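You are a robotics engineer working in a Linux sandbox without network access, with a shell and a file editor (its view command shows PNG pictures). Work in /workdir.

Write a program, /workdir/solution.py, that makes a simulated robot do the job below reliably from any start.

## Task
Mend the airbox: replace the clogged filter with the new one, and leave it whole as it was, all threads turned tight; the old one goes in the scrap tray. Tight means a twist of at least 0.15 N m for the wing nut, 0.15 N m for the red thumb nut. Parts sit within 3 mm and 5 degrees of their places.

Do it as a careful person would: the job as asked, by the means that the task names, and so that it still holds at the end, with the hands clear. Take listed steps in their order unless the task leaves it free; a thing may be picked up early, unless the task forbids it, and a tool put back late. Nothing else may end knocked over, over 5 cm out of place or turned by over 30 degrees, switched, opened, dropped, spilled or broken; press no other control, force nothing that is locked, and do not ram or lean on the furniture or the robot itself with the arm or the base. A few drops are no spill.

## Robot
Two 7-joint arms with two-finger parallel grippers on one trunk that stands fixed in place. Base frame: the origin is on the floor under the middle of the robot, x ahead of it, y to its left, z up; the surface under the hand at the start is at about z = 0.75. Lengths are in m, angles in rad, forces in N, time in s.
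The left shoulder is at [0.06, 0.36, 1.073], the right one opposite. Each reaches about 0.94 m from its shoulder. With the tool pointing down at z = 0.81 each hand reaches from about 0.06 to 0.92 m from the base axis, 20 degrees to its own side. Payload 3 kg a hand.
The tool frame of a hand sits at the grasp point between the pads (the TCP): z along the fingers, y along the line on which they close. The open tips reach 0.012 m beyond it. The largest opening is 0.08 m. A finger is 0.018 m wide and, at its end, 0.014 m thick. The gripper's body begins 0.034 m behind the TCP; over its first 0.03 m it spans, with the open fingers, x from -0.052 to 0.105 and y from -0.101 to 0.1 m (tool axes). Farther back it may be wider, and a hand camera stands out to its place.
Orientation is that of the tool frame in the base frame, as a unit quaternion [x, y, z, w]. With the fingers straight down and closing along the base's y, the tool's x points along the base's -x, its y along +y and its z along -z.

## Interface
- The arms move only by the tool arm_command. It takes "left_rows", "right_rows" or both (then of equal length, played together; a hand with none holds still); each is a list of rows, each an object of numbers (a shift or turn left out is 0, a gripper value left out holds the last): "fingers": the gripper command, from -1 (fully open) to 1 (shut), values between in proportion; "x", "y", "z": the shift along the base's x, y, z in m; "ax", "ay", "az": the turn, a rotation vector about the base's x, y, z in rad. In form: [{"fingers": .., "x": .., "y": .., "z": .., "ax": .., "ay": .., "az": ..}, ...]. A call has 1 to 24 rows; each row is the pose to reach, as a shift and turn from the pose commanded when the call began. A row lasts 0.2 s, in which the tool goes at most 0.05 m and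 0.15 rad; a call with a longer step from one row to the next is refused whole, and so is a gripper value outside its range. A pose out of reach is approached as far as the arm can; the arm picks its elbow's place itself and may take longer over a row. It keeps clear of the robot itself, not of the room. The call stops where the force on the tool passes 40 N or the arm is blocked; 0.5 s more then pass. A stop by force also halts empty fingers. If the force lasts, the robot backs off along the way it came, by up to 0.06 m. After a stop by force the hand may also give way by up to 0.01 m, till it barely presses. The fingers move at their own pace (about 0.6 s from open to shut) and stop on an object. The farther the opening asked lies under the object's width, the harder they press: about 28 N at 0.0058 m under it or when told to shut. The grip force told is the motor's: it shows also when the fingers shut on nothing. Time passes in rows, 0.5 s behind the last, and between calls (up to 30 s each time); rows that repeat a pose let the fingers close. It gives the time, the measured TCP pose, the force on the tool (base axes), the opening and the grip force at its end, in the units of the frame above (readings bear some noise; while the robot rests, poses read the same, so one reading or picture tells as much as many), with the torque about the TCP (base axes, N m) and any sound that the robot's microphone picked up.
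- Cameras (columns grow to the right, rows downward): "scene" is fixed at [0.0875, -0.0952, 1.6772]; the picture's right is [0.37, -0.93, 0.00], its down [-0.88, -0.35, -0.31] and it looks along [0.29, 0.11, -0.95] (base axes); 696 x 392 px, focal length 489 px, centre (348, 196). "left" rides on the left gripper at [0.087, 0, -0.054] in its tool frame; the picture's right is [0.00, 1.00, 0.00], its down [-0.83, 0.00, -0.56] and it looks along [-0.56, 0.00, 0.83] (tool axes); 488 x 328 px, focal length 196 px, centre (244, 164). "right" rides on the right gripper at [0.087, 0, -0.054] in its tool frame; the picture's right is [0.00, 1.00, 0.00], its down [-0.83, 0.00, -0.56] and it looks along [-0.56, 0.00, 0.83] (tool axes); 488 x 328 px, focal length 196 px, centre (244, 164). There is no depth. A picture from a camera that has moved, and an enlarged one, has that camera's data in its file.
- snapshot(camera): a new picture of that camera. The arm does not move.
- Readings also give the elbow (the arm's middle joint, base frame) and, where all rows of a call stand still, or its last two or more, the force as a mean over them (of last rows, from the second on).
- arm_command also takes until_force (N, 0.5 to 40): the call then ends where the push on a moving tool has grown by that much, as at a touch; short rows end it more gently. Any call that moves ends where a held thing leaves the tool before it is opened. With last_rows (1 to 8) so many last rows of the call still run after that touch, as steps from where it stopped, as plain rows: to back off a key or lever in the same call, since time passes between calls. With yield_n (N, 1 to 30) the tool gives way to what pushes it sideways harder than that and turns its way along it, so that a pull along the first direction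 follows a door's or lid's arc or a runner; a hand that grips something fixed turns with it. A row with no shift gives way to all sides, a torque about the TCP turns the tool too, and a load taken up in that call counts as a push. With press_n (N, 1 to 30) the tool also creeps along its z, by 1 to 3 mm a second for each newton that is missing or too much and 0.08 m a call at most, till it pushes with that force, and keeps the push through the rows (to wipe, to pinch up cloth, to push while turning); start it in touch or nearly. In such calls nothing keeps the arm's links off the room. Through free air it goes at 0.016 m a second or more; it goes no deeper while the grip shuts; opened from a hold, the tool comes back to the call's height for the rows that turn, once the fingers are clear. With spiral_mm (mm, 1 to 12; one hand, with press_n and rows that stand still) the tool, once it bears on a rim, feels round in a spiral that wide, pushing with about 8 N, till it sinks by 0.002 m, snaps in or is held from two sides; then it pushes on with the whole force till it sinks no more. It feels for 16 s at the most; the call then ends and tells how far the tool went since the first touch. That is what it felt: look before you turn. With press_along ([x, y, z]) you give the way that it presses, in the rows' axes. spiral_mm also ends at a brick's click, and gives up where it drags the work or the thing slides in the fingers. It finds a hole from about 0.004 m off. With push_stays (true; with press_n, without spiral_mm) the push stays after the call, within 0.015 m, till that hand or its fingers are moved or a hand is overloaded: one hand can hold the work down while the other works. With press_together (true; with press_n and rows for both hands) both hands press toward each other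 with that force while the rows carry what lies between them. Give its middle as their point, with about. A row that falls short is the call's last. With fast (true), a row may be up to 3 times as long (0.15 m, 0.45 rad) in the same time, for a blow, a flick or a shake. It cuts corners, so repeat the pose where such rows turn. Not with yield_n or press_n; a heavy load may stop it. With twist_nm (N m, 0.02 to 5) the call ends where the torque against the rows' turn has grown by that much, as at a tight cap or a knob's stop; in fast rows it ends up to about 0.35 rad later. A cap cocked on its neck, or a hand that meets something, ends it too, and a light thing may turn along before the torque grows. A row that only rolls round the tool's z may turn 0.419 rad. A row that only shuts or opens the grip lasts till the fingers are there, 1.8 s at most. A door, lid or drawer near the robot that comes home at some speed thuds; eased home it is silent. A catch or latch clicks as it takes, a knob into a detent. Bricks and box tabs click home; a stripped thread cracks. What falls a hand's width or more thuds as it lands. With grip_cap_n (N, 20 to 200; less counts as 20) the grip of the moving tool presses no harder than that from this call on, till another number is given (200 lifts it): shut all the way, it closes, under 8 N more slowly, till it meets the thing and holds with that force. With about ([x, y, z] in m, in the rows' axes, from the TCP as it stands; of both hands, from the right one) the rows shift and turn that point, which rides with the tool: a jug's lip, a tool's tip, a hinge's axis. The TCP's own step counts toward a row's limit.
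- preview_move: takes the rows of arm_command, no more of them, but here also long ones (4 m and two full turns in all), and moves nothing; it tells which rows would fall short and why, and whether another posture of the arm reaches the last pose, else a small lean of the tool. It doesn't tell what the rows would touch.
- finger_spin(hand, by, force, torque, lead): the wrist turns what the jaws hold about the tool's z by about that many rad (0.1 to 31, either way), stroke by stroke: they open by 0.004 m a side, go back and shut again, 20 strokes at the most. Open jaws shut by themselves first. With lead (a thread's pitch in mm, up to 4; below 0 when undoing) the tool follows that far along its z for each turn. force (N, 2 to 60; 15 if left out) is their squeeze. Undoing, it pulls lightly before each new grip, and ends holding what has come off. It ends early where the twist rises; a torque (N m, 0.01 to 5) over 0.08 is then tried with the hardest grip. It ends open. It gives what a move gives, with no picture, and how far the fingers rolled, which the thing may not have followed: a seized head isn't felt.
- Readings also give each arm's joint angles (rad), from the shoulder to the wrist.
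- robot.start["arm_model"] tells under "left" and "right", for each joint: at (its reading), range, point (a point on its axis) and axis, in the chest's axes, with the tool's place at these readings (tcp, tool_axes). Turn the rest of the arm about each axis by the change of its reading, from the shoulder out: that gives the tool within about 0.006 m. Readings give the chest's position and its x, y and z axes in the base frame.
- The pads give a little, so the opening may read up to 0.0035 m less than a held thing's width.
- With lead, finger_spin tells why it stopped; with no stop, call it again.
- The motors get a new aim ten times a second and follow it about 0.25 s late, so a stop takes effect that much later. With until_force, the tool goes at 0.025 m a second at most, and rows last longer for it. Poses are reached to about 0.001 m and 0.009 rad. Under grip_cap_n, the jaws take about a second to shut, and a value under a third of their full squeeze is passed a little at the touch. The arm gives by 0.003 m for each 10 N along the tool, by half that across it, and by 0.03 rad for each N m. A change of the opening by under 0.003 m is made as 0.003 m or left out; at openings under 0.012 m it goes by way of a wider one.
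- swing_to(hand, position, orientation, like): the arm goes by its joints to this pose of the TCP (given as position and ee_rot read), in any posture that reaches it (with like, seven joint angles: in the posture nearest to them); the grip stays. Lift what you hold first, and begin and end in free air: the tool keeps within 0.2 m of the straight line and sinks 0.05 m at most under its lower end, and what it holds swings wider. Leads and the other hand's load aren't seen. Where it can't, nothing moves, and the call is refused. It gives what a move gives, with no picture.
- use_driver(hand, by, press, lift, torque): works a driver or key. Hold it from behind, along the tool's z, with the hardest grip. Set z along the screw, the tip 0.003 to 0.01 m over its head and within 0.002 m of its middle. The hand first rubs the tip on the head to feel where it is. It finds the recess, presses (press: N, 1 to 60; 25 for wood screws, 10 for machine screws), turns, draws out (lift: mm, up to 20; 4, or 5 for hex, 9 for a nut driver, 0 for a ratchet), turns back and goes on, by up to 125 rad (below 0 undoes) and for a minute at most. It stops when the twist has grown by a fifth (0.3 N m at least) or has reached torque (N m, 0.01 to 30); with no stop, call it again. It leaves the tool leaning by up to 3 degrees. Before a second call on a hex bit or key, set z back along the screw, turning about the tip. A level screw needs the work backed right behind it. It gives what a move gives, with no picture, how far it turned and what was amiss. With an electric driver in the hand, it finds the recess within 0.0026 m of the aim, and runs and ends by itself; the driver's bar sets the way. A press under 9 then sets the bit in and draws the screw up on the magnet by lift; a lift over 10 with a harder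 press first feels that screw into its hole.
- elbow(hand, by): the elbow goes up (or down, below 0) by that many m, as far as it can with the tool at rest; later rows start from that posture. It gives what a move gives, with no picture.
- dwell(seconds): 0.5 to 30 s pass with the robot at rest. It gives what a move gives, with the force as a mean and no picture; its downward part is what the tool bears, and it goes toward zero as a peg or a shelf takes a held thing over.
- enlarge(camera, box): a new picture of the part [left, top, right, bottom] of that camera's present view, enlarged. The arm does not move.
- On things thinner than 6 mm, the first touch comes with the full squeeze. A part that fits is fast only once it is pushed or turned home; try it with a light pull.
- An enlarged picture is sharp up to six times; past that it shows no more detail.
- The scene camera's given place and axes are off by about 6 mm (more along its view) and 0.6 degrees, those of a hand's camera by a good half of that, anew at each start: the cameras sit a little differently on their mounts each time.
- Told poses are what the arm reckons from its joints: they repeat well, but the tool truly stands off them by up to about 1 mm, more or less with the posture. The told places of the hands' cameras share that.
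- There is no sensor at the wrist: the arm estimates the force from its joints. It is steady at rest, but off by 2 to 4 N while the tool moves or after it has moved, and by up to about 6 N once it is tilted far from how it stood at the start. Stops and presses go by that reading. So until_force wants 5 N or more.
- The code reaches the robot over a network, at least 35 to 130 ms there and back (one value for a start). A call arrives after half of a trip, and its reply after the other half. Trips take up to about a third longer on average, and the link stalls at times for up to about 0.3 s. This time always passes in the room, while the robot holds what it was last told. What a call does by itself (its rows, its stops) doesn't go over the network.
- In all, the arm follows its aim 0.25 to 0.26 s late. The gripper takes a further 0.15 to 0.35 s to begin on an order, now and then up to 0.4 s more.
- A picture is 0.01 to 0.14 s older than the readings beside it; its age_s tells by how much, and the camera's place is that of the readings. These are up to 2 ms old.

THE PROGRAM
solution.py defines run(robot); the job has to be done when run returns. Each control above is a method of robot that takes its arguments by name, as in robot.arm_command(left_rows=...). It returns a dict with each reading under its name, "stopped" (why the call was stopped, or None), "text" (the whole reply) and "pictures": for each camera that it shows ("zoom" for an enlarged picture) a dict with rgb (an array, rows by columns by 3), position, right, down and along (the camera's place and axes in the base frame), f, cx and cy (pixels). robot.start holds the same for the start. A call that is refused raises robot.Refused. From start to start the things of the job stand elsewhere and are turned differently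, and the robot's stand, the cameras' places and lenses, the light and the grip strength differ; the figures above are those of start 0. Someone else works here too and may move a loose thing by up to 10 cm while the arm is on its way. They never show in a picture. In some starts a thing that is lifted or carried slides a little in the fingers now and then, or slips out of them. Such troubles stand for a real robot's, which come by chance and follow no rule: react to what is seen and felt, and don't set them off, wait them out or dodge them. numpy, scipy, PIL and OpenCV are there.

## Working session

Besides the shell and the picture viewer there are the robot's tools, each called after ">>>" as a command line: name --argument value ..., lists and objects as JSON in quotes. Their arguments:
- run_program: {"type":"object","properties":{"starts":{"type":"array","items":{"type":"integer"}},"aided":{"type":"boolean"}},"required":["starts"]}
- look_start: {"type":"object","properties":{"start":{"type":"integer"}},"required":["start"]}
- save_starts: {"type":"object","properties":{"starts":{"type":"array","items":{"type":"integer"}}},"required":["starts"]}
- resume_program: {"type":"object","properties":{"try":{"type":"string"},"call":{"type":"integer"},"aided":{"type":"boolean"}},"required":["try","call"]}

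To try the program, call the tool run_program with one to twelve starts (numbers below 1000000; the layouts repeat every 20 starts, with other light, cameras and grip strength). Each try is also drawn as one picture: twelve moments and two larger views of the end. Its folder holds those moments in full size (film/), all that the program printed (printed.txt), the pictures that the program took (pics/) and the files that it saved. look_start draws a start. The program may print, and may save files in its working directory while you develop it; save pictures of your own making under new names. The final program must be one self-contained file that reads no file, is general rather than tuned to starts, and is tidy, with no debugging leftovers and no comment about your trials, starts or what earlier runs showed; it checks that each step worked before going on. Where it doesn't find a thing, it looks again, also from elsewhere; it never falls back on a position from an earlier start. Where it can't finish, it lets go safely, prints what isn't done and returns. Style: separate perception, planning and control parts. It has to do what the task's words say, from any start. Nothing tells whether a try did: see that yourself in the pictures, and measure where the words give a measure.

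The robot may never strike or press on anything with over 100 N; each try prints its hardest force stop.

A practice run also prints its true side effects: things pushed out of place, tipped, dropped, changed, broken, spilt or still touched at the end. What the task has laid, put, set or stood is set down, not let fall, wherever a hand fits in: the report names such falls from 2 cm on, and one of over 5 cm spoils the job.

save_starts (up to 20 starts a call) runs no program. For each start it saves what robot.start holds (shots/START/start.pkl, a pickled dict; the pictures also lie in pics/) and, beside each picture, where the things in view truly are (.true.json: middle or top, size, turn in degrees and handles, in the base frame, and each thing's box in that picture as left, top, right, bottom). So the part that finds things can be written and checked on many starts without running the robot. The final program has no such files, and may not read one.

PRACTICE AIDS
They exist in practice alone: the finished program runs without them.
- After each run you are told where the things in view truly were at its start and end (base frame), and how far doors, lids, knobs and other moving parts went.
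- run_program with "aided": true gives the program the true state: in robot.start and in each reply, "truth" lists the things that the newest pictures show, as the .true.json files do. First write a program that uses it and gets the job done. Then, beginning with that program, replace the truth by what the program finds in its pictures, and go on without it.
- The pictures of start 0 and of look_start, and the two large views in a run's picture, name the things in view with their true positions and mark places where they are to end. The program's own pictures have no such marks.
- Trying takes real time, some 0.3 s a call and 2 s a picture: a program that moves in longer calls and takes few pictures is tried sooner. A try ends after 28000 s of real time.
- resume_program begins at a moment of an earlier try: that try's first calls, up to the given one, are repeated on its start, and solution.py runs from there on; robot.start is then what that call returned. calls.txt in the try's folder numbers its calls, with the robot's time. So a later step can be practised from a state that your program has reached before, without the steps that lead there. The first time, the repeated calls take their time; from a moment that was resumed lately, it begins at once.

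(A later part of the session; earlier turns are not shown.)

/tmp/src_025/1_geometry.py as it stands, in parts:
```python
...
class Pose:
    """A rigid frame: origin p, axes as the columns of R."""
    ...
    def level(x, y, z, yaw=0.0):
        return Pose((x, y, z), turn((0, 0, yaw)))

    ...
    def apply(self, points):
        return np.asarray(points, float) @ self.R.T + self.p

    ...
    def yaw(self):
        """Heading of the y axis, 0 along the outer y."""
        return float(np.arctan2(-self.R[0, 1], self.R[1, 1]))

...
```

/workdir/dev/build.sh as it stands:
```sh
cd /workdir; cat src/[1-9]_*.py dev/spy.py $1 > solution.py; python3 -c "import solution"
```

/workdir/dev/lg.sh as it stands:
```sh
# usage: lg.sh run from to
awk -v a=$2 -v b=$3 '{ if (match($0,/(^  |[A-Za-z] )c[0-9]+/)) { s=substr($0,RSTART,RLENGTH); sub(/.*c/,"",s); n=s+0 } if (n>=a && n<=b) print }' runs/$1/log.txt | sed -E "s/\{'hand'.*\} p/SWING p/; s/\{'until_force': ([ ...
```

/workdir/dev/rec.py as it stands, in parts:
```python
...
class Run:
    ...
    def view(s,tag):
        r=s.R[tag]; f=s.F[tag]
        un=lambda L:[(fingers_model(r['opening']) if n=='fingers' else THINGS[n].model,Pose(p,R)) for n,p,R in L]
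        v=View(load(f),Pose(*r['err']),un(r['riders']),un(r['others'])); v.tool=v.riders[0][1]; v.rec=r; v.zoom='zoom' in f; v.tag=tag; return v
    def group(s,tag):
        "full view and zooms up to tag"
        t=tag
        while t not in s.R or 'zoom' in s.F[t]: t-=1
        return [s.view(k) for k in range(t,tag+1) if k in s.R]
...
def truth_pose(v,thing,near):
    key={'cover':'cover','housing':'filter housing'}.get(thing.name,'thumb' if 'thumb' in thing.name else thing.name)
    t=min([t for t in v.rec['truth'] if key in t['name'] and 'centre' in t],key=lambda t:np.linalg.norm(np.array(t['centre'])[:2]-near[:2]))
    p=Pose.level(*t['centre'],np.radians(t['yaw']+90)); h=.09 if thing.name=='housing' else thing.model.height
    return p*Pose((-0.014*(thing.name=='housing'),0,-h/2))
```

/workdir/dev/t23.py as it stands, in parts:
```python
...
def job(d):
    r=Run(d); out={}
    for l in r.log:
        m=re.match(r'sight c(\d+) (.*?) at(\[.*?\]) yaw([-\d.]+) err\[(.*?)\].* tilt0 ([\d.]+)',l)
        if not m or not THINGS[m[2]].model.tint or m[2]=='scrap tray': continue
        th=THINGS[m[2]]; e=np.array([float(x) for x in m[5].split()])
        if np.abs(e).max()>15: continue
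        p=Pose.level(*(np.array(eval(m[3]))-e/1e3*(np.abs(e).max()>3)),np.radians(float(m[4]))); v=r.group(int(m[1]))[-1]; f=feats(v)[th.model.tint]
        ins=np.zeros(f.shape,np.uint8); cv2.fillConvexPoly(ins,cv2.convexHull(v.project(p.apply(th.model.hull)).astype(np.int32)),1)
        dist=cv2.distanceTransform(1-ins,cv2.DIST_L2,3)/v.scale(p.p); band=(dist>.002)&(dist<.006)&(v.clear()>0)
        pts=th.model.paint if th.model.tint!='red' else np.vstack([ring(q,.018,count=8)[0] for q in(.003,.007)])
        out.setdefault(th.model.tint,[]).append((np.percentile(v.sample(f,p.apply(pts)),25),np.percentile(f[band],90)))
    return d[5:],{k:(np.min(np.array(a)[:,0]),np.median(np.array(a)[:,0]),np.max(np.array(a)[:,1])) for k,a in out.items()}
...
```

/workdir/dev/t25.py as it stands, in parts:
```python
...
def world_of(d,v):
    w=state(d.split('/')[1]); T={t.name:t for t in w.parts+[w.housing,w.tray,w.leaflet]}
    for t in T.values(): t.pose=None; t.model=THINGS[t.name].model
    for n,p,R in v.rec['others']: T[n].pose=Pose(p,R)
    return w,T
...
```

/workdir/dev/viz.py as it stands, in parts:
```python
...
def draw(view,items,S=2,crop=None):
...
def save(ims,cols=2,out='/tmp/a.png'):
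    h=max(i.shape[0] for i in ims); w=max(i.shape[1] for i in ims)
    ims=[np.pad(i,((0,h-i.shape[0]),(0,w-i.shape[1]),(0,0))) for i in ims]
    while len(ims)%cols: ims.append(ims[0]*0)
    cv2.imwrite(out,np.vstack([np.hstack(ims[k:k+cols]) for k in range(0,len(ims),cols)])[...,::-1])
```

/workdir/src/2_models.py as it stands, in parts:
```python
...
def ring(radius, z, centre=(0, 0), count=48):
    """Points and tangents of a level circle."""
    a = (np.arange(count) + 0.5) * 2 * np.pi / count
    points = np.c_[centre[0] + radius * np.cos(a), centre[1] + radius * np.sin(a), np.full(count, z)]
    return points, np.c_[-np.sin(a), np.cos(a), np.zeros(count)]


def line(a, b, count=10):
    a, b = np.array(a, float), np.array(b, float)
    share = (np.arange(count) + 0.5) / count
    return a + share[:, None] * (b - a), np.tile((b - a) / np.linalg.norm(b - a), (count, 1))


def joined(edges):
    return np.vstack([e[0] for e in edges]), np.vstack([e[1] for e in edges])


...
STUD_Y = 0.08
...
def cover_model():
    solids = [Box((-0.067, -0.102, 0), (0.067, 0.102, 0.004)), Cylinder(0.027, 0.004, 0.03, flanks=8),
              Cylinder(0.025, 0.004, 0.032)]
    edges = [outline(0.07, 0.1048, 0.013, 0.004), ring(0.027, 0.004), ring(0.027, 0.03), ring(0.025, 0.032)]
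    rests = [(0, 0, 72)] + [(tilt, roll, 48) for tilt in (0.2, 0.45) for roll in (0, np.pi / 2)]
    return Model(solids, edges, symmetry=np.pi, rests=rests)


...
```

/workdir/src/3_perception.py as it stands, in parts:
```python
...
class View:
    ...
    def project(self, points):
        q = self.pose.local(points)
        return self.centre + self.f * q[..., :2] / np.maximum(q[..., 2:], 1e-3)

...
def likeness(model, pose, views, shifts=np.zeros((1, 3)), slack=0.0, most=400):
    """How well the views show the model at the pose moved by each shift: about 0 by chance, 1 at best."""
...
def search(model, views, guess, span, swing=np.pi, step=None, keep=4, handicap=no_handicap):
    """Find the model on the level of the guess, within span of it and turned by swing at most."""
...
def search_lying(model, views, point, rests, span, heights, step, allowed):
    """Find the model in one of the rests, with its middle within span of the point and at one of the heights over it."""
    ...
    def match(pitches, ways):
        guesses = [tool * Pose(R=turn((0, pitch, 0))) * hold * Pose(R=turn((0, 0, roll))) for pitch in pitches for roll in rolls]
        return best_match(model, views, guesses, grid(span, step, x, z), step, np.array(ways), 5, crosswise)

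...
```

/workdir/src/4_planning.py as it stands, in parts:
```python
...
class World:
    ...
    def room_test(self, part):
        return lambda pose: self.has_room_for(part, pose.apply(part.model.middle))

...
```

>>> run_program --starts '[40]'

```text
start 40: the program ran to its end; ended at 94 s after 68 calls; force stops 0; side effects: none; picture: runs/027_start40/film.png
truly, at the start (base frame, m): air filter housing middle [0.377, -0.069, 0.795], turned -103.0 degrees; new filter middle [0.349, -0.277, 0.779], turned -87.0 degrees; housing cover middle [0.363, -0.066, 0.836], turned -103.0 degrees; red thumb nut middle [0.382, 0.012, 0.833], turned -103.0 degrees; red thumb nut middle [0.345, -0.144, 0.833], turned -103.0 degrees; airbox leaflet middle [0.647, -0.074, 0.883], turned -96.0 degrees; scrap tray middle [0.348, 0.138, 0.765], turned -95.0 degrees
truly, at the end (base frame, m): air filter housing middle [0.377, -0.069, 0.795], turned -103.0 degrees; new filter middle [0.349, -0.277, 0.779], turned -87.0 degrees; housing cover middle [0.363, -0.066, 0.836], turned -103.0 degrees; red thumb nut middle [0.382, 0.012, 0.833], turned -103.0 degrees; red thumb nut middle [0.345, -0.144, 0.833], turned -103.0 degrees; airbox leaflet middle [0.647, -0.074, 0.883], turned -96.0 degrees
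(0.343, -0.09, 0.99, 0, 0) True [ 0.33 -0.4   0.45  2.68  0.23  0.84  0.59] [ 0.34 -0.09  0.99] -0.0 8
(0.407, -0.15, 0.99, 0.72, -0.2) True [ 0.41 -0.4   0.14  2.78  0.17  0.57 -0.32] [ 0.41 -0.15  0.99] 0.73 12
(0.396, -0.2385, 0.99, 1.45, -0.4) True [ 0.46 -0.55 -0.25  2.88  0.39  0.69 -1.5 ] [ 0.4  -0.24  0.99] 1.45 17
(0.396, -0.2385, 0.87, 1.45, -0.4) True [ 0.82 -0.15 -0.49  2.88  0.94  0.36 -2.01] [ 0.4  -0.24  0.87] 1.45 20
(0.396, -0.2385, 0.95, 1.45, 0.6) True [ 0.38 -0.16  0.18  2.58 -0.48  1.16 -0.61] [ 0.4  -0.24  0.95] 1.45 24
(0.396, -0.2385, 0.87, 1.45, 0.6) True [ 0.36  0.05  0.18  2.6  -0.58  0.98 -0.46] [ 0.4  -0.24  0.87] 1.45 25
(0.396, -0.2385, 0.95, 0, 0) True [ 0.22 -0.39  0.14  2.82  0.08  0.71  0.29] [ 0.4  -0.24  0.95] -0.0 32
(0.45, -0.3, 0.95, 3.0, 0) True [ 0.6  -0.29 -0.47  2.71 -0.2   0.71 -2.7 ] [ 0.45 -0.3   0.95] 3.0 39
(0.4, -0.1, 0.95, -1.0, 0) True [ 0.28 -0.18  0.38  2.61  0.09  0.7   1.59] [ 0.4  -0.1   0.95] -1.0 47
(0.38, -0.4, 0.95, 2.0, 0) True [ 0.04 -0.52 -0.19  2.92 -0.13  0.73 -2.04] [ 0.38 -0.4   0.95] 2.0 54
(0.5, -0.1, 0.97, -1.0, 0.7) True [-0.04  0.14  0.39  2.22  0.71  1.09  0.9 ] [ 0.5  -0.1   0.97] -1.0 67
(0.5, -0.1, 0.97, 2.0, -0.5) True [ 0.03  0.06  0.38  2.3   0.63  0.9  -2.02] [ 0.5  -0.1   0.97] 2.0 82
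(0.4, -0.3, 0.95, 0, 0) True [-0.12 -0.44  0.34  2.85  0.22  0.73  0.02] [ 0.4  -0.3   0.95] -0.0 94
cpu 0
```

```bash
cd /workdir; sh dev/build.sh
```

```text
(no output)
```

>>> run_program --starts '[52,53,54,55,56,57,58,59,60,61,62,63]' --aided true

```text
start 52: the program ran to its end; ended at 1321 s after 420 calls; force stops 0; side effects: none; picture: runs/028_start52/film.png
truly, at the start (base frame, m): air filter housing middle [0.5, -0.082, 0.795], turned -124.0 degrees; new filter middle [0.504, -0.382, 0.779], turned 117.0 degrees; housing cover middle [0.488, -0.074, 0.836], turned -124.0 degrees; red thumb nut middle [0.533, -0.008, 0.833], turned -124.0 degrees; red thumb nut middle [0.443, -0.14, 0.833], turned -124.0 degrees; scrap tray top [0.497, 0.166, 0.754], turned -121.0 degrees; scrap tray middle [0.497, 0.166, 0.765], turned -121.0 degrees; airbox leaflet middle [0.769, 0.023, 0.883], turned -90.0 degrees
truly, at the end (base frame, m): air filter housing middle [0.501, -0.082, 0.795], turned -124.0 degrees; new filter middle [0.504, -0.382, 0.779], turned 117.0 degrees; filter end plate middle [0.489, -0.074, 0.819], turned -124.0 degrees; housing cover middle [0.663, -0.275, 0.766], turned 165.0 degrees; wing nut middle [0.489, -0.074, 0.835], turned -124.0 degrees; red thumb nut middle [0.603, 0.145, 0.759], turned -119.0 degrees; red thumb nut middle [0.632, 0.114, 0.759], turned -88.0 degrees; clogged filter middle [0.489, -0.074, 0.783], turned -124.0 degrees; scrap tray top [0.497, 0.166, 0.754], turned -121.0 degrees; scrap tray middle [0.497, 0.166, 0.765], turned -121.0 degrees; airbox leaflet middle [0.771, 0.022, 0.883], turned -90.0 degrees
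Stopped: the cover was not found. Not done: take off the cover; take off the wing nut; take off the end plate; put the clogged filter in the tray; fit the new filter; fit the end plate; fit the wing nut; fit the cover; fit the right thumb nut; fit the left thumb nut.
cpu 950

start 53: the program ran to its end; ended at 1132 s after 711 calls; force stops 0; side effects: none; picture: runs/028_start53/film.png
truly, at the start (base frame, m): air filter housing middle [0.515, -0.159, 0.795], turned -91.0 degrees; new filter middle [0.565, -0.421, 0.779], turned 129.0 degrees; housing cover middle [0.501, -0.159, 0.836], turned -91.0 degrees; red thumb nut middle [0.502, -0.079, 0.833], turned -91.0 degrees; red thumb nut middle [0.5, -0.239, 0.833], turned -91.0 degrees; scrap tray top [0.482, 0.077, 0.754], turned -84.0 degrees; scrap tray middle [0.482, 0.077, 0.765], turned -84.0 degrees; airbox leaflet middle [0.797, -0.189, 0.883], turned -88.0 degrees
truly, at the end (base frame, m): air filter housing middle [0.511, -0.156, 0.795], turned -90.0 degrees; housing cover middle [0.497, -0.157, 0.836], turned -91.0 degrees; red thumb nut middle [0.498, -0.076, 0.833], turned -20.0 degrees; red thumb nut middle [0.497, -0.236, 0.833], turned -107.0 degrees; clogged filter middle [0.483, 0.076, 0.783], turned -90.0 degrees; scrap tray top [0.482, 0.077, 0.754], turned -84.0 degrees; scrap tray middle [0.482, 0.077, 0.765], turned -84.0 degrees; airbox leaflet middle [0.797, -0.189, 0.883], turned -88.0 degrees
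The wing nut bears 0.29 N m.
The right thumb nut bears 0.27 N m.
The left thumb nut bears 0.26 N m.
The airbox is mended.
cpu 49

start 54: the program ran to its end; ended at 1089 s after 717 calls; force stops 0; side effects: none; picture: runs/028_start54/film.png
truly, at the start (base frame, m): air filter housing middle [0.45, -0.116, 0.795], turned -76.0 degrees; new filter middle [0.361, -0.352, 0.779], turned 61.0 degrees; housing cover middle [0.436, -0.12, 0.836], turned -76.0 degrees; red thumb nut middle [0.417, -0.042, 0.833], turned -76.0 degrees; red thumb nut middle [0.456, -0.197, 0.833], turned -76.0 degrees; scrap tray top [0.408, 0.143, 0.754], turned -101.0 degrees; scrap tray middle [0.408, 0.143, 0.765], turned -101.0 degrees; airbox leaflet middle [0.695, -0.077, 0.883], turned -87.0 degrees
truly, at the end (base frame, m): air filter housing middle [0.449, -0.113, 0.795], turned -77.0 degrees; new filter middle [0.435, -0.116, 0.783], turned 56.0 degrees; housing cover middle [0.435, -0.116, 0.836], turned -77.0 degrees; red thumb nut middle [0.416, -0.038, 0.833], turned 71.0 degrees; red thumb nut middle [0.453, -0.194, 0.833], turned 131.0 degrees; clogged filter middle [0.411, 0.143, 0.783], turned -90.0 degrees; scrap tray top [0.408, 0.143, 0.754], turned -101.0 degrees; airbox leaflet middle [0.695, -0.077, 0.883], turned -87.0 degrees; scrap tray middle [0.408, 0.143, 0.765], turned -101.0 degrees
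The wing nut bears 0.30 N m.
The right thumb nut bears 0.21 N m.
The left thumb nut bears 0.27 N m.
The airbox is mended.
cpu 49

start 55: the program ran to its end; ended at 1074 s after 732 calls; force stops 0; side effects: none; picture: runs/028_start55/film.png
truly, at the start (base frame, m): air filter housing middle [0.521, -0.106, 0.795], turned -102.0 degrees; new filter middle [0.588, -0.399, 0.779], turned -149.0 degrees; housing cover middle [0.507, -0.103, 0.836], turned -102.0 degrees; red thumb nut middle [0.523, -0.024, 0.833], turned -102.0 degrees; red thumb nut middle [0.491, -0.181, 0.833], turned -102.0 degrees; scrap tray top [0.517, 0.111, 0.754], turned -109.0 degrees; scrap tray middle [0.517, 0.111, 0.765], turned -109.0 degrees; airbox leaflet middle [0.819, -0.092, 0.883], turned -105.0 degrees
truly, at the end (base frame, m): air filter housing middle [0.521, -0.106, 0.795], turned -102.0 degrees; new filter middle [0.507, -0.103, 0.783], turned -158.0 degrees; housing cover middle [0.507, -0.104, 0.836], turned -102.0 degrees; red thumb nut middle [0.523, -0.025, 0.833], turned -92.0 degrees; red thumb nut middle [0.491, -0.182, 0.833], turned 55.0 degrees; clogged filter middle [0.517, 0.111, 0.783], turned -90.0 degrees; scrap tray top [0.517, 0.111, 0.754], turned -109.0 degrees; scrap tray middle [0.517, 0.111, 0.765], turned -109.0 degrees; airbox leaflet middle [0.819, -0.092, 0.883], turned -105.0 degrees
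The wing nut bears 0.31 N m.
The right thumb nut bears 0.29 N m.
The left thumb nut bears 0.23 N m.
The airbox is mended.
cpu 49

start 56: the program ran to its end; ended at 318 s after 185 calls; force stops 0; side effects: none; picture: runs/028_start56/film.png
truly, at the start (base frame, m): air filter housing middle [0.49, -0.044, 0.795], turned -93.0 degrees; new filter middle [0.447, -0.278, 0.779], turned 117.0 degrees; housing cover middle [0.476, -0.043, 0.836], turned -93.0 degrees; red thumb nut middle [0.481, 0.037, 0.833], turned -93.0 degrees; red thumb nut middle [0.471, -0.123, 0.833], turned -93.0 degrees; scrap tray top [0.487, 0.181, 0.754], turned -99.0 degrees; scrap tray middle [0.487, 0.181, 0.765], turned -99.0 degrees; airbox leaflet middle [0.712, -0.054, 0.883], turned -94.0 degrees
truly, at the end (base frame, m): air filter housing middle [0.49, -0.046, 0.795], turned -92.0 degrees; new filter middle [0.447, -0.278, 0.779], turned 117.0 degrees; housing cover middle [0.476, -0.044, 0.836], turned -92.0 degrees; red thumb nut middle [0.409, 0.113, 0.761], turned 15.0 degrees; red thumb nut middle [0.583, -0.319, 0.759], turned -59.0 degrees; scrap tray top [0.487, 0.181, 0.754], turned -99.0 degrees; airbox leaflet middle [0.712, -0.054, 0.883], turned -94.0 degrees; scrap tray middle [0.487, 0.181, 0.765], turned -99.0 degrees
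Stopped: the left thumb nut lies where the hand cannot get at it. Not done: take off the left thumb nut; take off the cover; take off the wing nut; take off the end plate; put the clogged filter in the tray; fit the new filter; fit the end plate; fit the wing nut; fit the cover; fit the right thumb nut; fit the left thumb nut.
cpu 22

start 57: the program ran to its end; ended at 1100 s after 719 calls; force stops 0; side effects: none; picture: runs/028_start57/film.png
truly, at the start (base frame, m): air filter housing middle [0.399, 0.022, 0.795], turned -94.0 degrees; new filter middle [0.427, -0.254, 0.779], turned -159.0 degrees; housing cover middle [0.385, 0.023, 0.836], turned -94.0 degrees; red thumb nut middle [0.391, 0.103, 0.833], turned -94.0 degrees; red thumb nut middle [0.379, -0.057, 0.833], turned -94.0 degrees; scrap tray top [0.311, 0.214, 0.754], turned -89.0 degrees; airbox leaflet middle [0.661, 0.019, 0.883], turned -100.0 degrees; scrap tray middle [0.311, 0.214, 0.765], turned -89.0 degrees
truly, at the end (base frame, m): air filter housing middle [0.398, 0.023, 0.795], turned -93.0 degrees; housing cover middle [0.384, 0.023, 0.836], turned -93.0 degrees; red thumb nut middle [0.387, 0.103, 0.833], turned -117.0 degrees; red thumb nut middle [0.38, -0.056, 0.833], turned -115.0 degrees; clogged filter middle [0.311, 0.214, 0.783], turned -91.0 degrees; scrap tray top [0.311, 0.214, 0.754], turned -89.0 degrees; scrap tray middle [0.311, 0.214, 0.765], turned -89.0 degrees; airbox leaflet middle [0.661, 0.019, 0.883], turned -100.0 degrees
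The wing nut bears 0.28 N m.
The right thumb nut bears 0.28 N m.
The left thumb nut bears 0.28 N m.
The airbox is mended.
cpu 47

start 58: the program ran to its end; ended at 1111 s after 715 calls; force stops 0; side effects: none; picture: runs/028_start58/film.png
truly, at the start (base frame, m): air filter housing middle [0.462, -0.004, 0.795], turned -93.0 degrees; new filter middle [0.447, -0.265, 0.779], turned 42.0 degrees; housing cover middle [0.448, -0.004, 0.836], turned -93.0 degrees; red thumb nut middle [0.452, 0.076, 0.833], turned -93.0 degrees; red thumb nut middle [0.443, -0.084, 0.833], turned -93.0 degrees; scrap tray top [0.503, 0.275, 0.754], turned -105.0 degrees; scrap tray middle [0.503, 0.275, 0.765], turned -105.0 degrees; airbox leaflet middle [0.717, -0.009, 0.883], turned -94.0 degrees
truly, at the end (base frame, m): air filter housing middle [0.462, -0.005, 0.795], turned -92.0 degrees; housing cover middle [0.448, -0.004, 0.836], turned -92.0 degrees; red thumb nut middle [0.451, 0.076, 0.833], turned -54.0 degrees; red thumb nut middle [0.446, -0.084, 0.833], turned -112.0 degrees; clogged filter middle [0.504, 0.276, 0.783], turned -90.0 degrees; scrap tray top [0.503, 0.275, 0.754], turned -105.0 degrees; airbox leaflet middle [0.717, -0.009, 0.883], turned -94.0 degrees
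The wing nut bears 0.29 N m.
The right thumb nut bears 0.22 N m.
The left thumb nut bears 0.28 N m.
The airbox is mended.
cpu 47

start 59: the program ran to its end; ended at 1116 s after 713 calls; force stops 0; side effects: none; picture: runs/028_start59/film.png
truly, at the start (base frame, m): air filter housing middle [0.473, -0.176, 0.795], turned -88.0 degrees; new filter middle [0.404, -0.419, 0.779], turned -12.0 degrees; housing cover middle [0.459, -0.176, 0.836], turned -88.0 degrees; red thumb nut middle [0.456, -0.096, 0.833], turned -88.0 degrees; red thumb nut middle [0.462, -0.256, 0.833], turned -88.0 degrees; scrap tray top [0.506, 0.044, 0.754], turned -64.0 degrees; scrap tray middle [0.506, 0.044, 0.765], turned -64.0 degrees; airbox leaflet middle [0.776, -0.109, 0.883], turned -104.0 degrees
truly, at the end (base frame, m): air filter housing middle [0.474, -0.175, 0.795], turned -90.0 degrees; housing cover middle [0.46, -0.175, 0.836], turned -91.0 degrees; red thumb nut middle [0.461, -0.095, 0.833], turned 4.0 degrees; red thumb nut middle [0.459, -0.255, 0.833], turned -131.0 degrees; clogged filter middle [0.507, 0.044, 0.783], turned -90.0 degrees; scrap tray top [0.506, 0.044, 0.754], turned -64.0 degrees; scrap tray middle [0.506, 0.044, 0.765], turned -64.0 degrees; airbox leaflet middle [0.776, -0.109, 0.883], turned -104.0 degrees
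The wing nut bears 0.29 N m.
The right thumb nut bears 0.31 N m.
The left thumb nut bears 0.31 N m.
The airbox is mended.
cpu 51

start 60: the program ran to its end; ended at 1159 s after 752 calls; force stops 0; side effects: none; picture: runs/028_start60/film.png
truly, at the start (base frame, m): air filter housing middle [0.377, -0.069, 0.795], turned -103.0 degrees; new filter middle [0.349, -0.277, 0.779], turned -87.0 degrees; housing cover middle [0.363, -0.066, 0.836], turned -103.0 degrees; red thumb nut middle [0.382, 0.012, 0.833], turned -103.0 degrees; red thumb nut middle [0.345, -0.144, 0.833], turned -103.0 degrees; airbox leaflet middle [0.647, -0.074, 0.883], turned -96.0 degrees
truly, at the end (base frame, m): air filter housing middle [0.368, -0.068, 0.795], turned -108.0 degrees; housing cover middle [0.355, -0.063, 0.836], turned -108.0 degrees; red thumb nut middle [0.38, 0.013, 0.833], turned -136.0 degrees; red thumb nut middle [0.33, -0.139, 0.833], turned -127.0 degrees; clogged filter middle [0.348, 0.138, 0.783], turned -90.0 degrees; scrap tray middle [0.348, 0.138, 0.765], turned -95.0 degrees; airbox leaflet middle [0.647, -0.074, 0.883], turned -96.0 degrees
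The wing nut bears 0.28 N m.
The right thumb nut bears 0.21 N m.
The left thumb nut bears 0.25 N m.
The airbox is mended.
cpu 75

start 61: the program ran to its end; ended at 1101 s after 706 calls; force stops 0; side effects: none; picture: runs/028_start61/film.png
truly, at the start (base frame, m): air filter housing middle [0.394, -0.065, 0.795], turned -104.0 degrees; new filter middle [0.385, -0.295, 0.779], turned -45.0 degrees; housing cover middle [0.38, -0.062, 0.836], turned -104.0 degrees; red thumb nut middle [0.4, 0.016, 0.833], turned -104.0 degrees; red thumb nut middle [0.361, -0.14, 0.833], turned -104.0 degrees; airbox leaflet middle [0.656, 0.054, 0.883], turned -86.0 degrees; scrap tray middle [0.413, 0.193, 0.765], turned -81.0 degrees
truly, at the end (base frame, m): air filter housing middle [0.376, -0.066, 0.795], turned -113.0 degrees; housing cover middle [0.363, -0.061, 0.836], turned 67.0 degrees; red thumb nut middle [0.394, 0.013, 0.833], turned -140.0 degrees; red thumb nut middle [0.332, -0.134, 0.833], turned -148.0 degrees; clogged filter middle [0.414, 0.192, 0.783], turned -90.0 degrees; scrap tray top [0.413, 0.193, 0.754], turned -81.0 degrees; scrap tray middle [0.413, 0.193, 0.765], turned -81.0 degrees; airbox leaflet middle [0.656, 0.054, 0.883], turned -86.0 degrees
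The wing nut bears 0.28 N m.
The right thumb nut bears 0.34 N m.
The left thumb nut bears 0.30 N m.
The airbox is mended.
cpu 48

start 62: the program ran to its end; ended at 1101 s after 711 calls; force stops 0; side effects: none; picture: runs/028_start62/film.png
truly, at the start (base frame, m): air filter housing middle [0.469, -0.102, 0.795], turned -83.0 degrees; new filter middle [0.507, -0.424, 0.779], turned -100.0 degrees; housing cover middle [0.455, -0.103, 0.836], turned -83.0 degrees; red thumb nut middle [0.446, -0.024, 0.833], turned -83.0 degrees; red thumb nut middle [0.464, -0.183, 0.833], turned -83.0 degrees; scrap tray top [0.423, 0.146, 0.754], turned -64.0 degrees; scrap tray middle [0.423, 0.146, 0.765], turned -64.0 degrees; airbox leaflet middle [0.746, -0.084, 0.883], turned -83.0 degrees
truly, at the end (base frame, m): air filter housing middle [0.468, -0.102, 0.795], turned -85.0 degrees; new filter middle [0.453, -0.103, 0.783], turned -94.0 degrees; housing cover middle [0.454, -0.103, 0.836], turned -85.0 degrees; red thumb nut middle [0.446, -0.023, 0.833], turned -73.0 degrees; red thumb nut middle [0.461, -0.183, 0.833], turned -91.0 degrees; clogged filter middle [0.423, 0.146, 0.783], turned -90.0 degrees; scrap tray top [0.423, 0.146, 0.754], turned -64.0 degrees; scrap tray middle [0.423, 0.146, 0.765], turned -64.0 degrees; airbox leaflet middle [0.746, -0.084, 0.883], turned -83.0 degrees
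The wing nut bears 0.29 N m.
The right thumb nut bears 0.31 N m.
The left thumb nut bears 0.19 N m.
The airbox is mended.
cpu 48

start 63: the program ran to its end; ended at 1078 s after 710 calls; force stops 0; side effects: none; picture: runs/028_start63/film.png
truly, at the start (base frame, m): air filter housing middle [0.369, 0.045, 0.795], turned -92.0 degrees; new filter middle [0.424, -0.173, 0.779], turned 11.0 degrees; housing cover middle [0.355, 0.046, 0.836], turned -92.0 degrees; red thumb nut middle [0.358, 0.126, 0.833], turned -92.0 degrees; red thumb nut middle [0.352, -0.034, 0.833], turned -92.0 degrees; scrap tray top [0.381, 0.297, 0.754], turned -100.0 degrees; airbox leaflet middle [0.6, 0.126, 0.883], turned -83.0 degrees; scrap tray middle [0.381, 0.297, 0.765], turned -100.0 degrees
truly, at the end (base frame, m): air filter housing middle [0.356, 0.043, 0.795], turned -99.0 degrees; housing cover middle [0.341, 0.045, 0.836], turned -99.0 degrees; red thumb nut middle [0.355, 0.124, 0.833], turned -125.0 degrees; red thumb nut middle [0.329, -0.034, 0.833], turned -106.0 degrees; clogged filter middle [0.381, 0.297, 0.783], turned -90.0 degrees; scrap tray top [0.381, 0.297, 0.754], turned -100.0 degrees; airbox leaflet middle [0.602, 0.13, 0.883], turned -83.0 degrees; scrap tray middle [0.381, 0.297, 0.765], turned -100.0 degrees
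The wing nut bears 0.29 N m.
The right thumb nut bears 0.27 N m.
The left thumb nut bears 0.31 N m.
The airbox is mended.
cpu 47
```

```bash
cd /workdir; python3 dev/sum.py 028 | cut -c1-420; grep -h "^spun" runs/028_start5[345]/log.txt | cut -c1-160 | head -5; grep -h "^rise" runs/028_start*/log.txt | sed -E 's/.*(thumb|wing).*err\[([^]]*)\].* ([-0-9.]+) ([-0-9.]+)$/\1 \2 \3 \4/' | python3 -c "
import sys,numpy as np
L=[l.split() for l in sys.stdin]
for k in ('thumb','wing'):
    a=np.array([[float(x) for x in l[1:]] for l in L if l[0]==k]); print(k,len(a),a.mean(0).round(2),a.std(0).round(2),np.abs(a[:,:3]).max(0),a[:,3].min())"
```

```text
start52 S SLIP:cc163 H:cc165 cl3 exc176(0.45 e113 t6/26) exc176(0.43 e114 t9/26) exc184(0.29 e169 t21/26) cl3 exc196(0.23 e161 t12/26) exc203(0.29 e100 t1/26) cl3 exc215(0.66 e0 t26/26) exc250(0.49 e1 t0/0) exc250(0.49 e1 t0/0) H:cc250 cl2 exc260(0.50 e1 t0/0) exc260(0.50 e1 t0/0) exc266(0.49 e1 t0/0) exc266(0.49 e1 t0/0) cl2 cl3 cl3 exc285(0.44 e185 t13/0) exc285(0.43 e193 t29/0) cl1 cl3 exc300(0.23 e257 t10/0) exc3
start53 wn=0.29 rt=0.27 lt=0.26 | step 12
start54 S wn=0.30 miss:rtc508 felt=-0.7 rt=0.21 lt=0.27 | step 12
start55 wn=0.31 rt=0.29 lt=0.23 | step 12
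start56 SLIP:ltc169 H:ltc171 cl1 exc183(0.69 e1 t62/62) | step 2
start57 wn=0.28 rt=0.28 lt=0.28 | step 12
start58 wn=0.29 rt=0.22 lt=0.28 | step 12
start59 S wn=0.29 rt=0.31 lt=0.31 | step 12
start60 wn=0.28 low:hc472=0.43 exc492(0.72 e1 t0/0) rt=0.21 lt=0.25 | step 12
start61 S wn=0.28 rt=0.34 STALE:rtc685 lt=0.30 | step 12
start62 S wn=0.29 rt=0.31 lt=0.19 | step 12
start63 wn=0.29 rt=0.27 STALE:rtc689 lt=0.32 | step 12
spun c383 wing nut [0.03, -0.04, -0.12, -0.13, -0.16, -0.16, -0.15, -0.21, -0.1, -0.2, -0.21, -0.25] 1.9000
spun c512 right thumb nut [-0.09, -0.11, 0.03, 0.05, -0.08, -0.02, -0.06, 0.02, -0.03] 4.8000
spun c635 left thumb nut [-0.02, -0.06, -0.02, -0.16, 0.0, 0.05, 0.01, 0.05, -0.07] 2.5000
spun c386 wing nut [-0.04, -0.21, -0.17, -0.11, -0.13, -0.12, -0.07, -0.2, -0.07, -0.21, -0.21, -0.12] 1.6000
spun c533 right thumb nut [-0.05, -0.13, -0.16, -0.09, -0.11, -0.11, -0.19, -0.1, -0.21] 2.3000
thumb 64 [0.05 0.11 0.07 0.77 0.  ] [0.56 0.44 0.38 0.02 0.  ] [1.88 1.26 1.2 ] 0.7225
wing 30 [-0.12  0.12  0.05  0.72  0.  ] [0.5  0.41 0.32 0.03 0.  ] [1.27 1.16 1.07] 0.6466
```

```bash
cd /workdir; sh dev/lg.sh 028_start52 150 262 | grep -v "^  c" | cut -c1-210; cat > /tmp/v.py <<'EOF'
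import sys; sys.path.insert(0,'/workdir/dev')
from rec import *
r=Run('028_start52'); h=THINGS['cover']; ims=[]
for c in (215,250):
    tags=[t for t in sorted(r.R) if t<=c and 'zoom' in r.F[t]][-2:]
    for t in tags:
        v=r.view(t); p=truth_pose(v,h,np.zeros(3)); ims.append(draw(v,[(h.model,p)] if c==250 else [],1)); print(likeness(h.model,p,[v]))
save(ims,2)
EOF
python3 /tmp/v.py
```

```text
sight c150 left thumb nut at[0.6033,0.1454,0.75] yaw-29.7 err[0.31 0.37 0.  ] tyaw-29.0 tilt0 0.7774
STEP c150 3
sight c155 cover at[0.4897,-0.0737,0.82] yaw-33.9 err[0.74 0.32 0.  ] tyaw-34.0 tilt0 0.6538
grip c155 cover [0.49,-0.074,0.84,-0.592,0.0]
SLIPPED c163 cover [ 0.58 -0.2   0.88] T([0.594,-0.164,0.805],-111.0,26) H([0.501,-0.082],-124.0)
HUNT c165 cover
clues c169 cover [[0.478,-0.118,0.868],[0.429,-0.139,0.768],[0.6,-0.168,0.803]] T([0.594,-0.164,0.805],-111.0,26) H([0.501,-0.082],-124.0)
examined c176 cover at[0.482,-0.0885,0.8209] yaw-35.5 err[-113.4    74.38   31.84] tyaw-21.0 tilt26 0.1127 [0.4776,-0.1175,0.868] 0.4585
examined c176 cover at[0.4812,-0.0875,0.8175] yaw-33.2 err[-113.73   74.25   28.35] tyaw-21.0 tilt26 0.1514 [0.4806,-0.0896,0.8368] 0.4318
examined c184 cover at[0.4308,-0.1109,0.7719] yaw-90.9 err[-168.98   52.85  -18.22] tyaw-21.0 tilt26 0.3725 [0.4293,-0.1391,0.7678] 0.2930
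clues c188 cover [[0.446,-0.027,0.752],[0.52,-0.159,0.867],[0.512,-0.11,0.835]] T([0.594,-0.164,0.805],-111.0,26) H([0.501,-0.082],-124.0)
examined c196 cover at[0.4295,-0.0522,0.7298] yaw89.6 err[-161.07  112.08  -59.55] tyaw-21.0 tilt26 0.2163 [0.4456,-0.0275,0.7516] 0.2347
examined c203 cover at[0.494,-0.1092,0.8435] yaw-35.3 err[-100.3    54.95   54.48] tyaw-21.0 tilt26 0.0220 [0.5204,-0.1587,0.8672] 0.2973
clues c207 cover [[0.588,-0.164,0.791],[0.589,-0.164,0.791],[0.513,-0.076,0.848]] T([0.594,-0.164,0.805],-111.0,26) H([0.501,-0.082],-124.0)
examined c215 cover at[0.5885,-0.1604,0.7908] yaw-20.9 err[ 0.3 -0.4  0.2] tyaw-21.0 tilt26 0.4574 [0.5884,-0.1638,0.7906] 0.6625
grip c221 cover [0.596,-0.165,0.809,2.54,-0.46]
hold c238 cover at[0.6635,-0.275,0.794] yaw-105.0 err[ 0.47  0.05 -0.04] tyaw255.0 tilt0 0.6527 p[ 0.24  0.04 20.44] r[  0.19   0.03 165.04]
down c241 cover -0.0003 [0.664,-0.275,0.77,1.047,-0.0] 0.0011
examined c250 cover at[0.6642,-0.2755,0.7504] yaw74.8 err[ 1.24 -0.47  0.39] tyaw255.0 tilt0 0.0056 [0.6637,-0.2748,0.766] 0.4940
examined c250 cover at[0.6642,-0.2755,0.7503] yaw74.8 err[ 1.24 -0.44  0.35] tyaw255.0 tilt0 0.0055 [0.6642,-0.2755,0.7664] 0.4939
HUNT c250 cover
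clues c254 cover [[0.664,-0.276,0.768],[0.664,-0.276,0.768]] T([0.663,-0.275,0.766],165.0,0) H([0.501,-0.082],-124.0)
examined c260 cover at[0.664,-0.2754,0.7502] yaw-104.9 err[ 1.05 -0.3   0.17] tyaw255.0 tilt0 0.0082 [0.6635,-0.2758,0.7678] 0.5027
examined c260 cover at[0.664,-0.2754,0.7502] yaw-104.9 err[ 1.04 -0.28  0.16] tyaw255.0 tilt0 0.0081 [0.664,-0.2753,0.7662] 0.5026
[0.1648]
[0.2972]
[0.474]
[0.4613]
```

View /tmp/a.png

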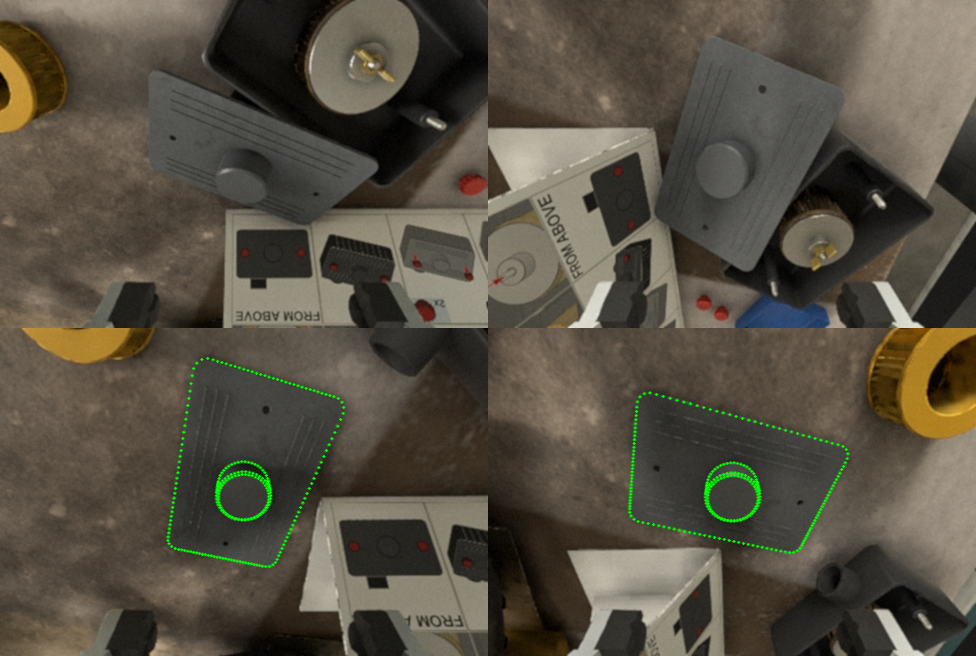

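```bash
cd /workdir; cat > /tmp/v.py <<'EOF'
import sys; sys.path.insert(0,'/workdir/dev')
from rec import *
ims=[]
for run in ('028_start53','028_start57'):
    r=Run(run); h=THINGS['cover']
    c=[int(l.split()[1][1:]) for l in r.log if l.startswith('sight') and 'cover at' in l and ',0.75]' in l.replace(' ','')][0]; v=r.group(c)[0]
    m=re.search(r'at(\[.*?\]) yaw([-\d.]+)',[l for l in r.log if l.startswith(f'sight c{c} ')][0]); p=Pose.level(*eval(m[1]),np.radians(float(m[2])))
    xs=np.arange(-.08,.08,.00025); ys=np.arange(-.11,.11,.00025); X,Y=np.meshgrid(xs,ys,indexing='ij')
    uv=v.project(p.apply(np.stack([X,Y,0*X+.004],-1))).astype(np.float32); o=cv2.remap(v.rgb,uv[...,0],uv[...,1],cv2.INTER_CUBIC)
    ims.append(cv2.resize(np.clip(o.astype(float)*2,0,255).astype(np.uint8),None,fx=.6,fy=.6))
    g=o.mean(2)[:,np.abs(np.abs(ys)-.05)<.015].mean(1); d=g-cv2.GaussianBlur(g[:,None],(0,0),10)[:,0]
    print([(round(xs[k]*1e3,1),round(d[k],1)) for k in range(1,len(d)-1) if abs(d[k])>2 and abs(d[k])>=max(abs(d[k-1]),abs(d[k+1]))])
save(ims,2)
EOF
python3 /tmp/v.py | sed 's/np.float64//g'
```

```text
[((-79.8), (2.2)), ((-77.0), (4.7)), ((-75.2), (6.6)), ((-74.0), (7.0)), ((-73.2), (6.8)), ((-72.2), (4.3)), ((-71.2), (7.2)), ((-69.7), (-25.7)), ((-68.5), (-4.4)), ((-58.2), (2.3)), ((-57.0), (-13.5)), ((-55.7), (6.2)), ((-53.7), (-3.7)), ((-48.5), (5.0)), ((-47.0), (-17.7)), ((-45.7), (10.9)), ((-43.7), (-2.6)), ((-38.5), (2.7)), ((-37.0), (-18.5)), ((-35.5), (13.1)), ((-32.0), (-2.3)), ((33.3), (14.4)), ((35.5), (-37.1)), ((37.5), (14.5)), ((43.5), (12.0)), ((45.5), (-36.6)), ((47.5), (15.0)), ((53.0), (15.7)), ((55.8), (-35.7)), ((57.8), (16.6)), ((68.3), (-15.3)), ((70.5), (14.9))]
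[((-78.8), (2.6)), ((-78.0), (2.7)), ((-75.5), (2.3)), ((-71.2), (-10.1)), ((-70.2), (26.8)), ((-69.0), (-10.3)), ((-58.5), (-7.1)), ((-57.2), (36.0)), ((-55.5), (5.6)), ((-54.2), (-20.3)), ((-52.2), (-9.9)), ((-48.5), (-7.2)), ((-47.2), (42.0)), ((-45.2), (5.0)), ((-44.2), (-15.9)), ((-38.7), (-7.9)), ((-37.2), (32.7)), ((-35.2), (4.5)), ((-33.7), (-14.7)), ((34.0), (-5.5)), ((35.8), (14.3)), ((38.0), (-6.1)), ((43.5), (-7.5)), ((44.3), (-7.7)), ((46.3), (31.0)), ((48.0), (-10.8)), ((54.5), (-7.5)), ((56.5), (22.9)), ((58.3), (-7.6)), ((68.5), (-9.1)), ((71.0), (7.6))]
```

View /tmp/a.png

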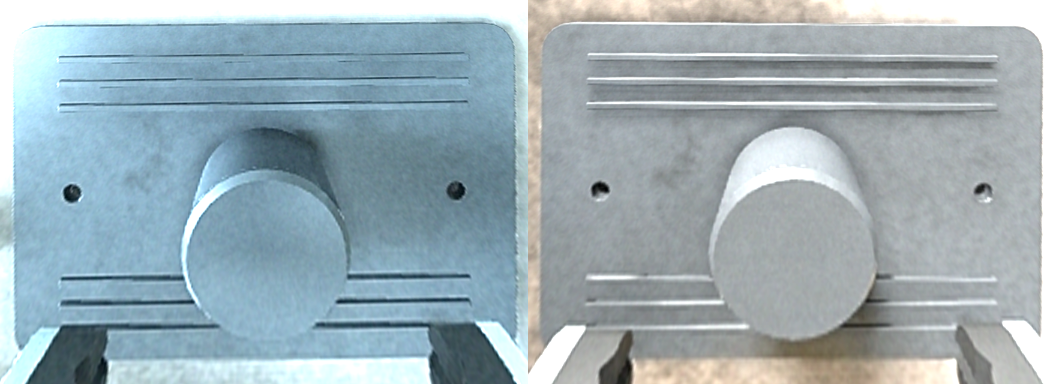

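```bash
cd /workdir; cat > dev/t26.py <<'EOF'
from t25 import *
def marked():
    m=cover_model(); e=[m.edges]+[line((s*x,-0.083,0.0045),(s*x,0.083,0.0045),20) for s in (-1,1) for x in (0.036,0.046,0.056)]+[ring(0.0037,0.004,(0,y),12) for y in (-STUD_Y,STUD_Y)]
    m.edges=joined(e); return m
MK=marked()
for d in [d for a in sys.argv[1:] for d in sorted(glob.glob('runs/'+a))]:
    r=Run(d); out=[]; seen=set()
    for l in r.log:
        m=re.match(r'examined c(\d+) (cover) at(\[.*?\]).*(\[[^\[]*\]) ([-\d.]+)$',l)
        if not m or m[1] in seen or len(seen)>6: continue
        seen.add(m[1]); tags=[t for t in sorted(r.R) if t<=int(m[1]) and 'zoom' in r.F[t]][-2:]; vs=[r.view(t) for t in tags]; w,T=world_of(d,vs[-1]); part=T[m[2]]; point=np.array(eval(m[4]))
        for v in vs: v.blockers=[b for b in v.blockers if b[0] is not part.model]
        model=MK; span=0.012+0.3*model.radius; t0=time.time()
        pose,score=search_lying(model,vs,point,model.rests,span,np.arange(-0.6,0.61,0.15)*span,max(0.0015,model.radius/30),w.room_test(part))
        t=[t for t in vs[-1].rec['truth'] if 'cover' in t['name'] and 'centre' in t]; t=t and t[0]
        out.append(f"c{m[1]} {float(m[5]):.2f}>{score:.2f}"+(f" e{np.linalg.norm(pose.apply(model.middle)-t['centre'])*1e3:.0f} d{np.linalg.norm(point-t['centre'])*1e3:.0f} t{np.degrees(pose.tilt):.0f}/{t['tilt']}" if t else '')+f' {time.time()-t0:.0f}s')
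    if out: print(d[-2:],' | '.join(out),flush=True)
EOF
(python3 dev/t26.py '028_start52' '028_start60' '025_start4[0-5]' > /tmp/o1 &  python3 dev/t26.py '025_start4[6-9]' '025_start5*' > /tmp/o2; wait); cat /tmp/o1 /tmp/o2
```

```text
52 c176 0.46>0.35 e141 d140 t11/26 26s | c184 0.29>0.19 e170 d171 t27/26 26s | c196 0.23>0.15 e165 d209 t10/26 27s | c203 0.30>0.25 e127 d97 t13/26 28s | c215 0.66>0.56 e1 d15 t26/26 27s | c250 0.49>0.44 e1 d1 t0/0 26s | c260 0.50>0.44 e1 d2 t0/0 25s
60 c492 0.73>0.59 e1 d1 t0/0 26s
40 c152 0.29>0.12 e111 d154 t10/28 24s | c163 0.62>0.63 e1 d31 t27/28 25s | c188 0.67>0.63 e1 d0 t0/0 25s
43 c195 0.69>0.66 e1 d7 t15/15 25s | c218 0.68>0.58 e1 d1 t0/0 25s
46 c153 0.33>0.22 e232 d276 t26/7 27s | c157 0.22>0.14 e121 d185 t26/7 25s | c168 0.36>0.26 e213 d234 t4/7 27s | c176 0.25>0.25 e226 d205 t1/7 28s | c187 0.35>0.28 e199 d173 t5/7 27s | c195 0.27>0.14 e225 d174 t2/7 27s | c206 0.41>0.27 e199 d173 t3/7 26s
50 c164 0.58>0.55 e10 d68 t17/11 25s | c181 0.40>0.45 e20 d68 t4/11 24s | c188 0.44>0.30 e129 d101 t15/11 25s | c200 0.43>0.44 e20 d74 t16/11 25s | c207 0.42>0.34 e132 d126 t2/11 25s | c218 0.43>0.31 e129 d171 t16/11 26s | c226 0.36>0.19 e158 d191 t13/11 26s
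```

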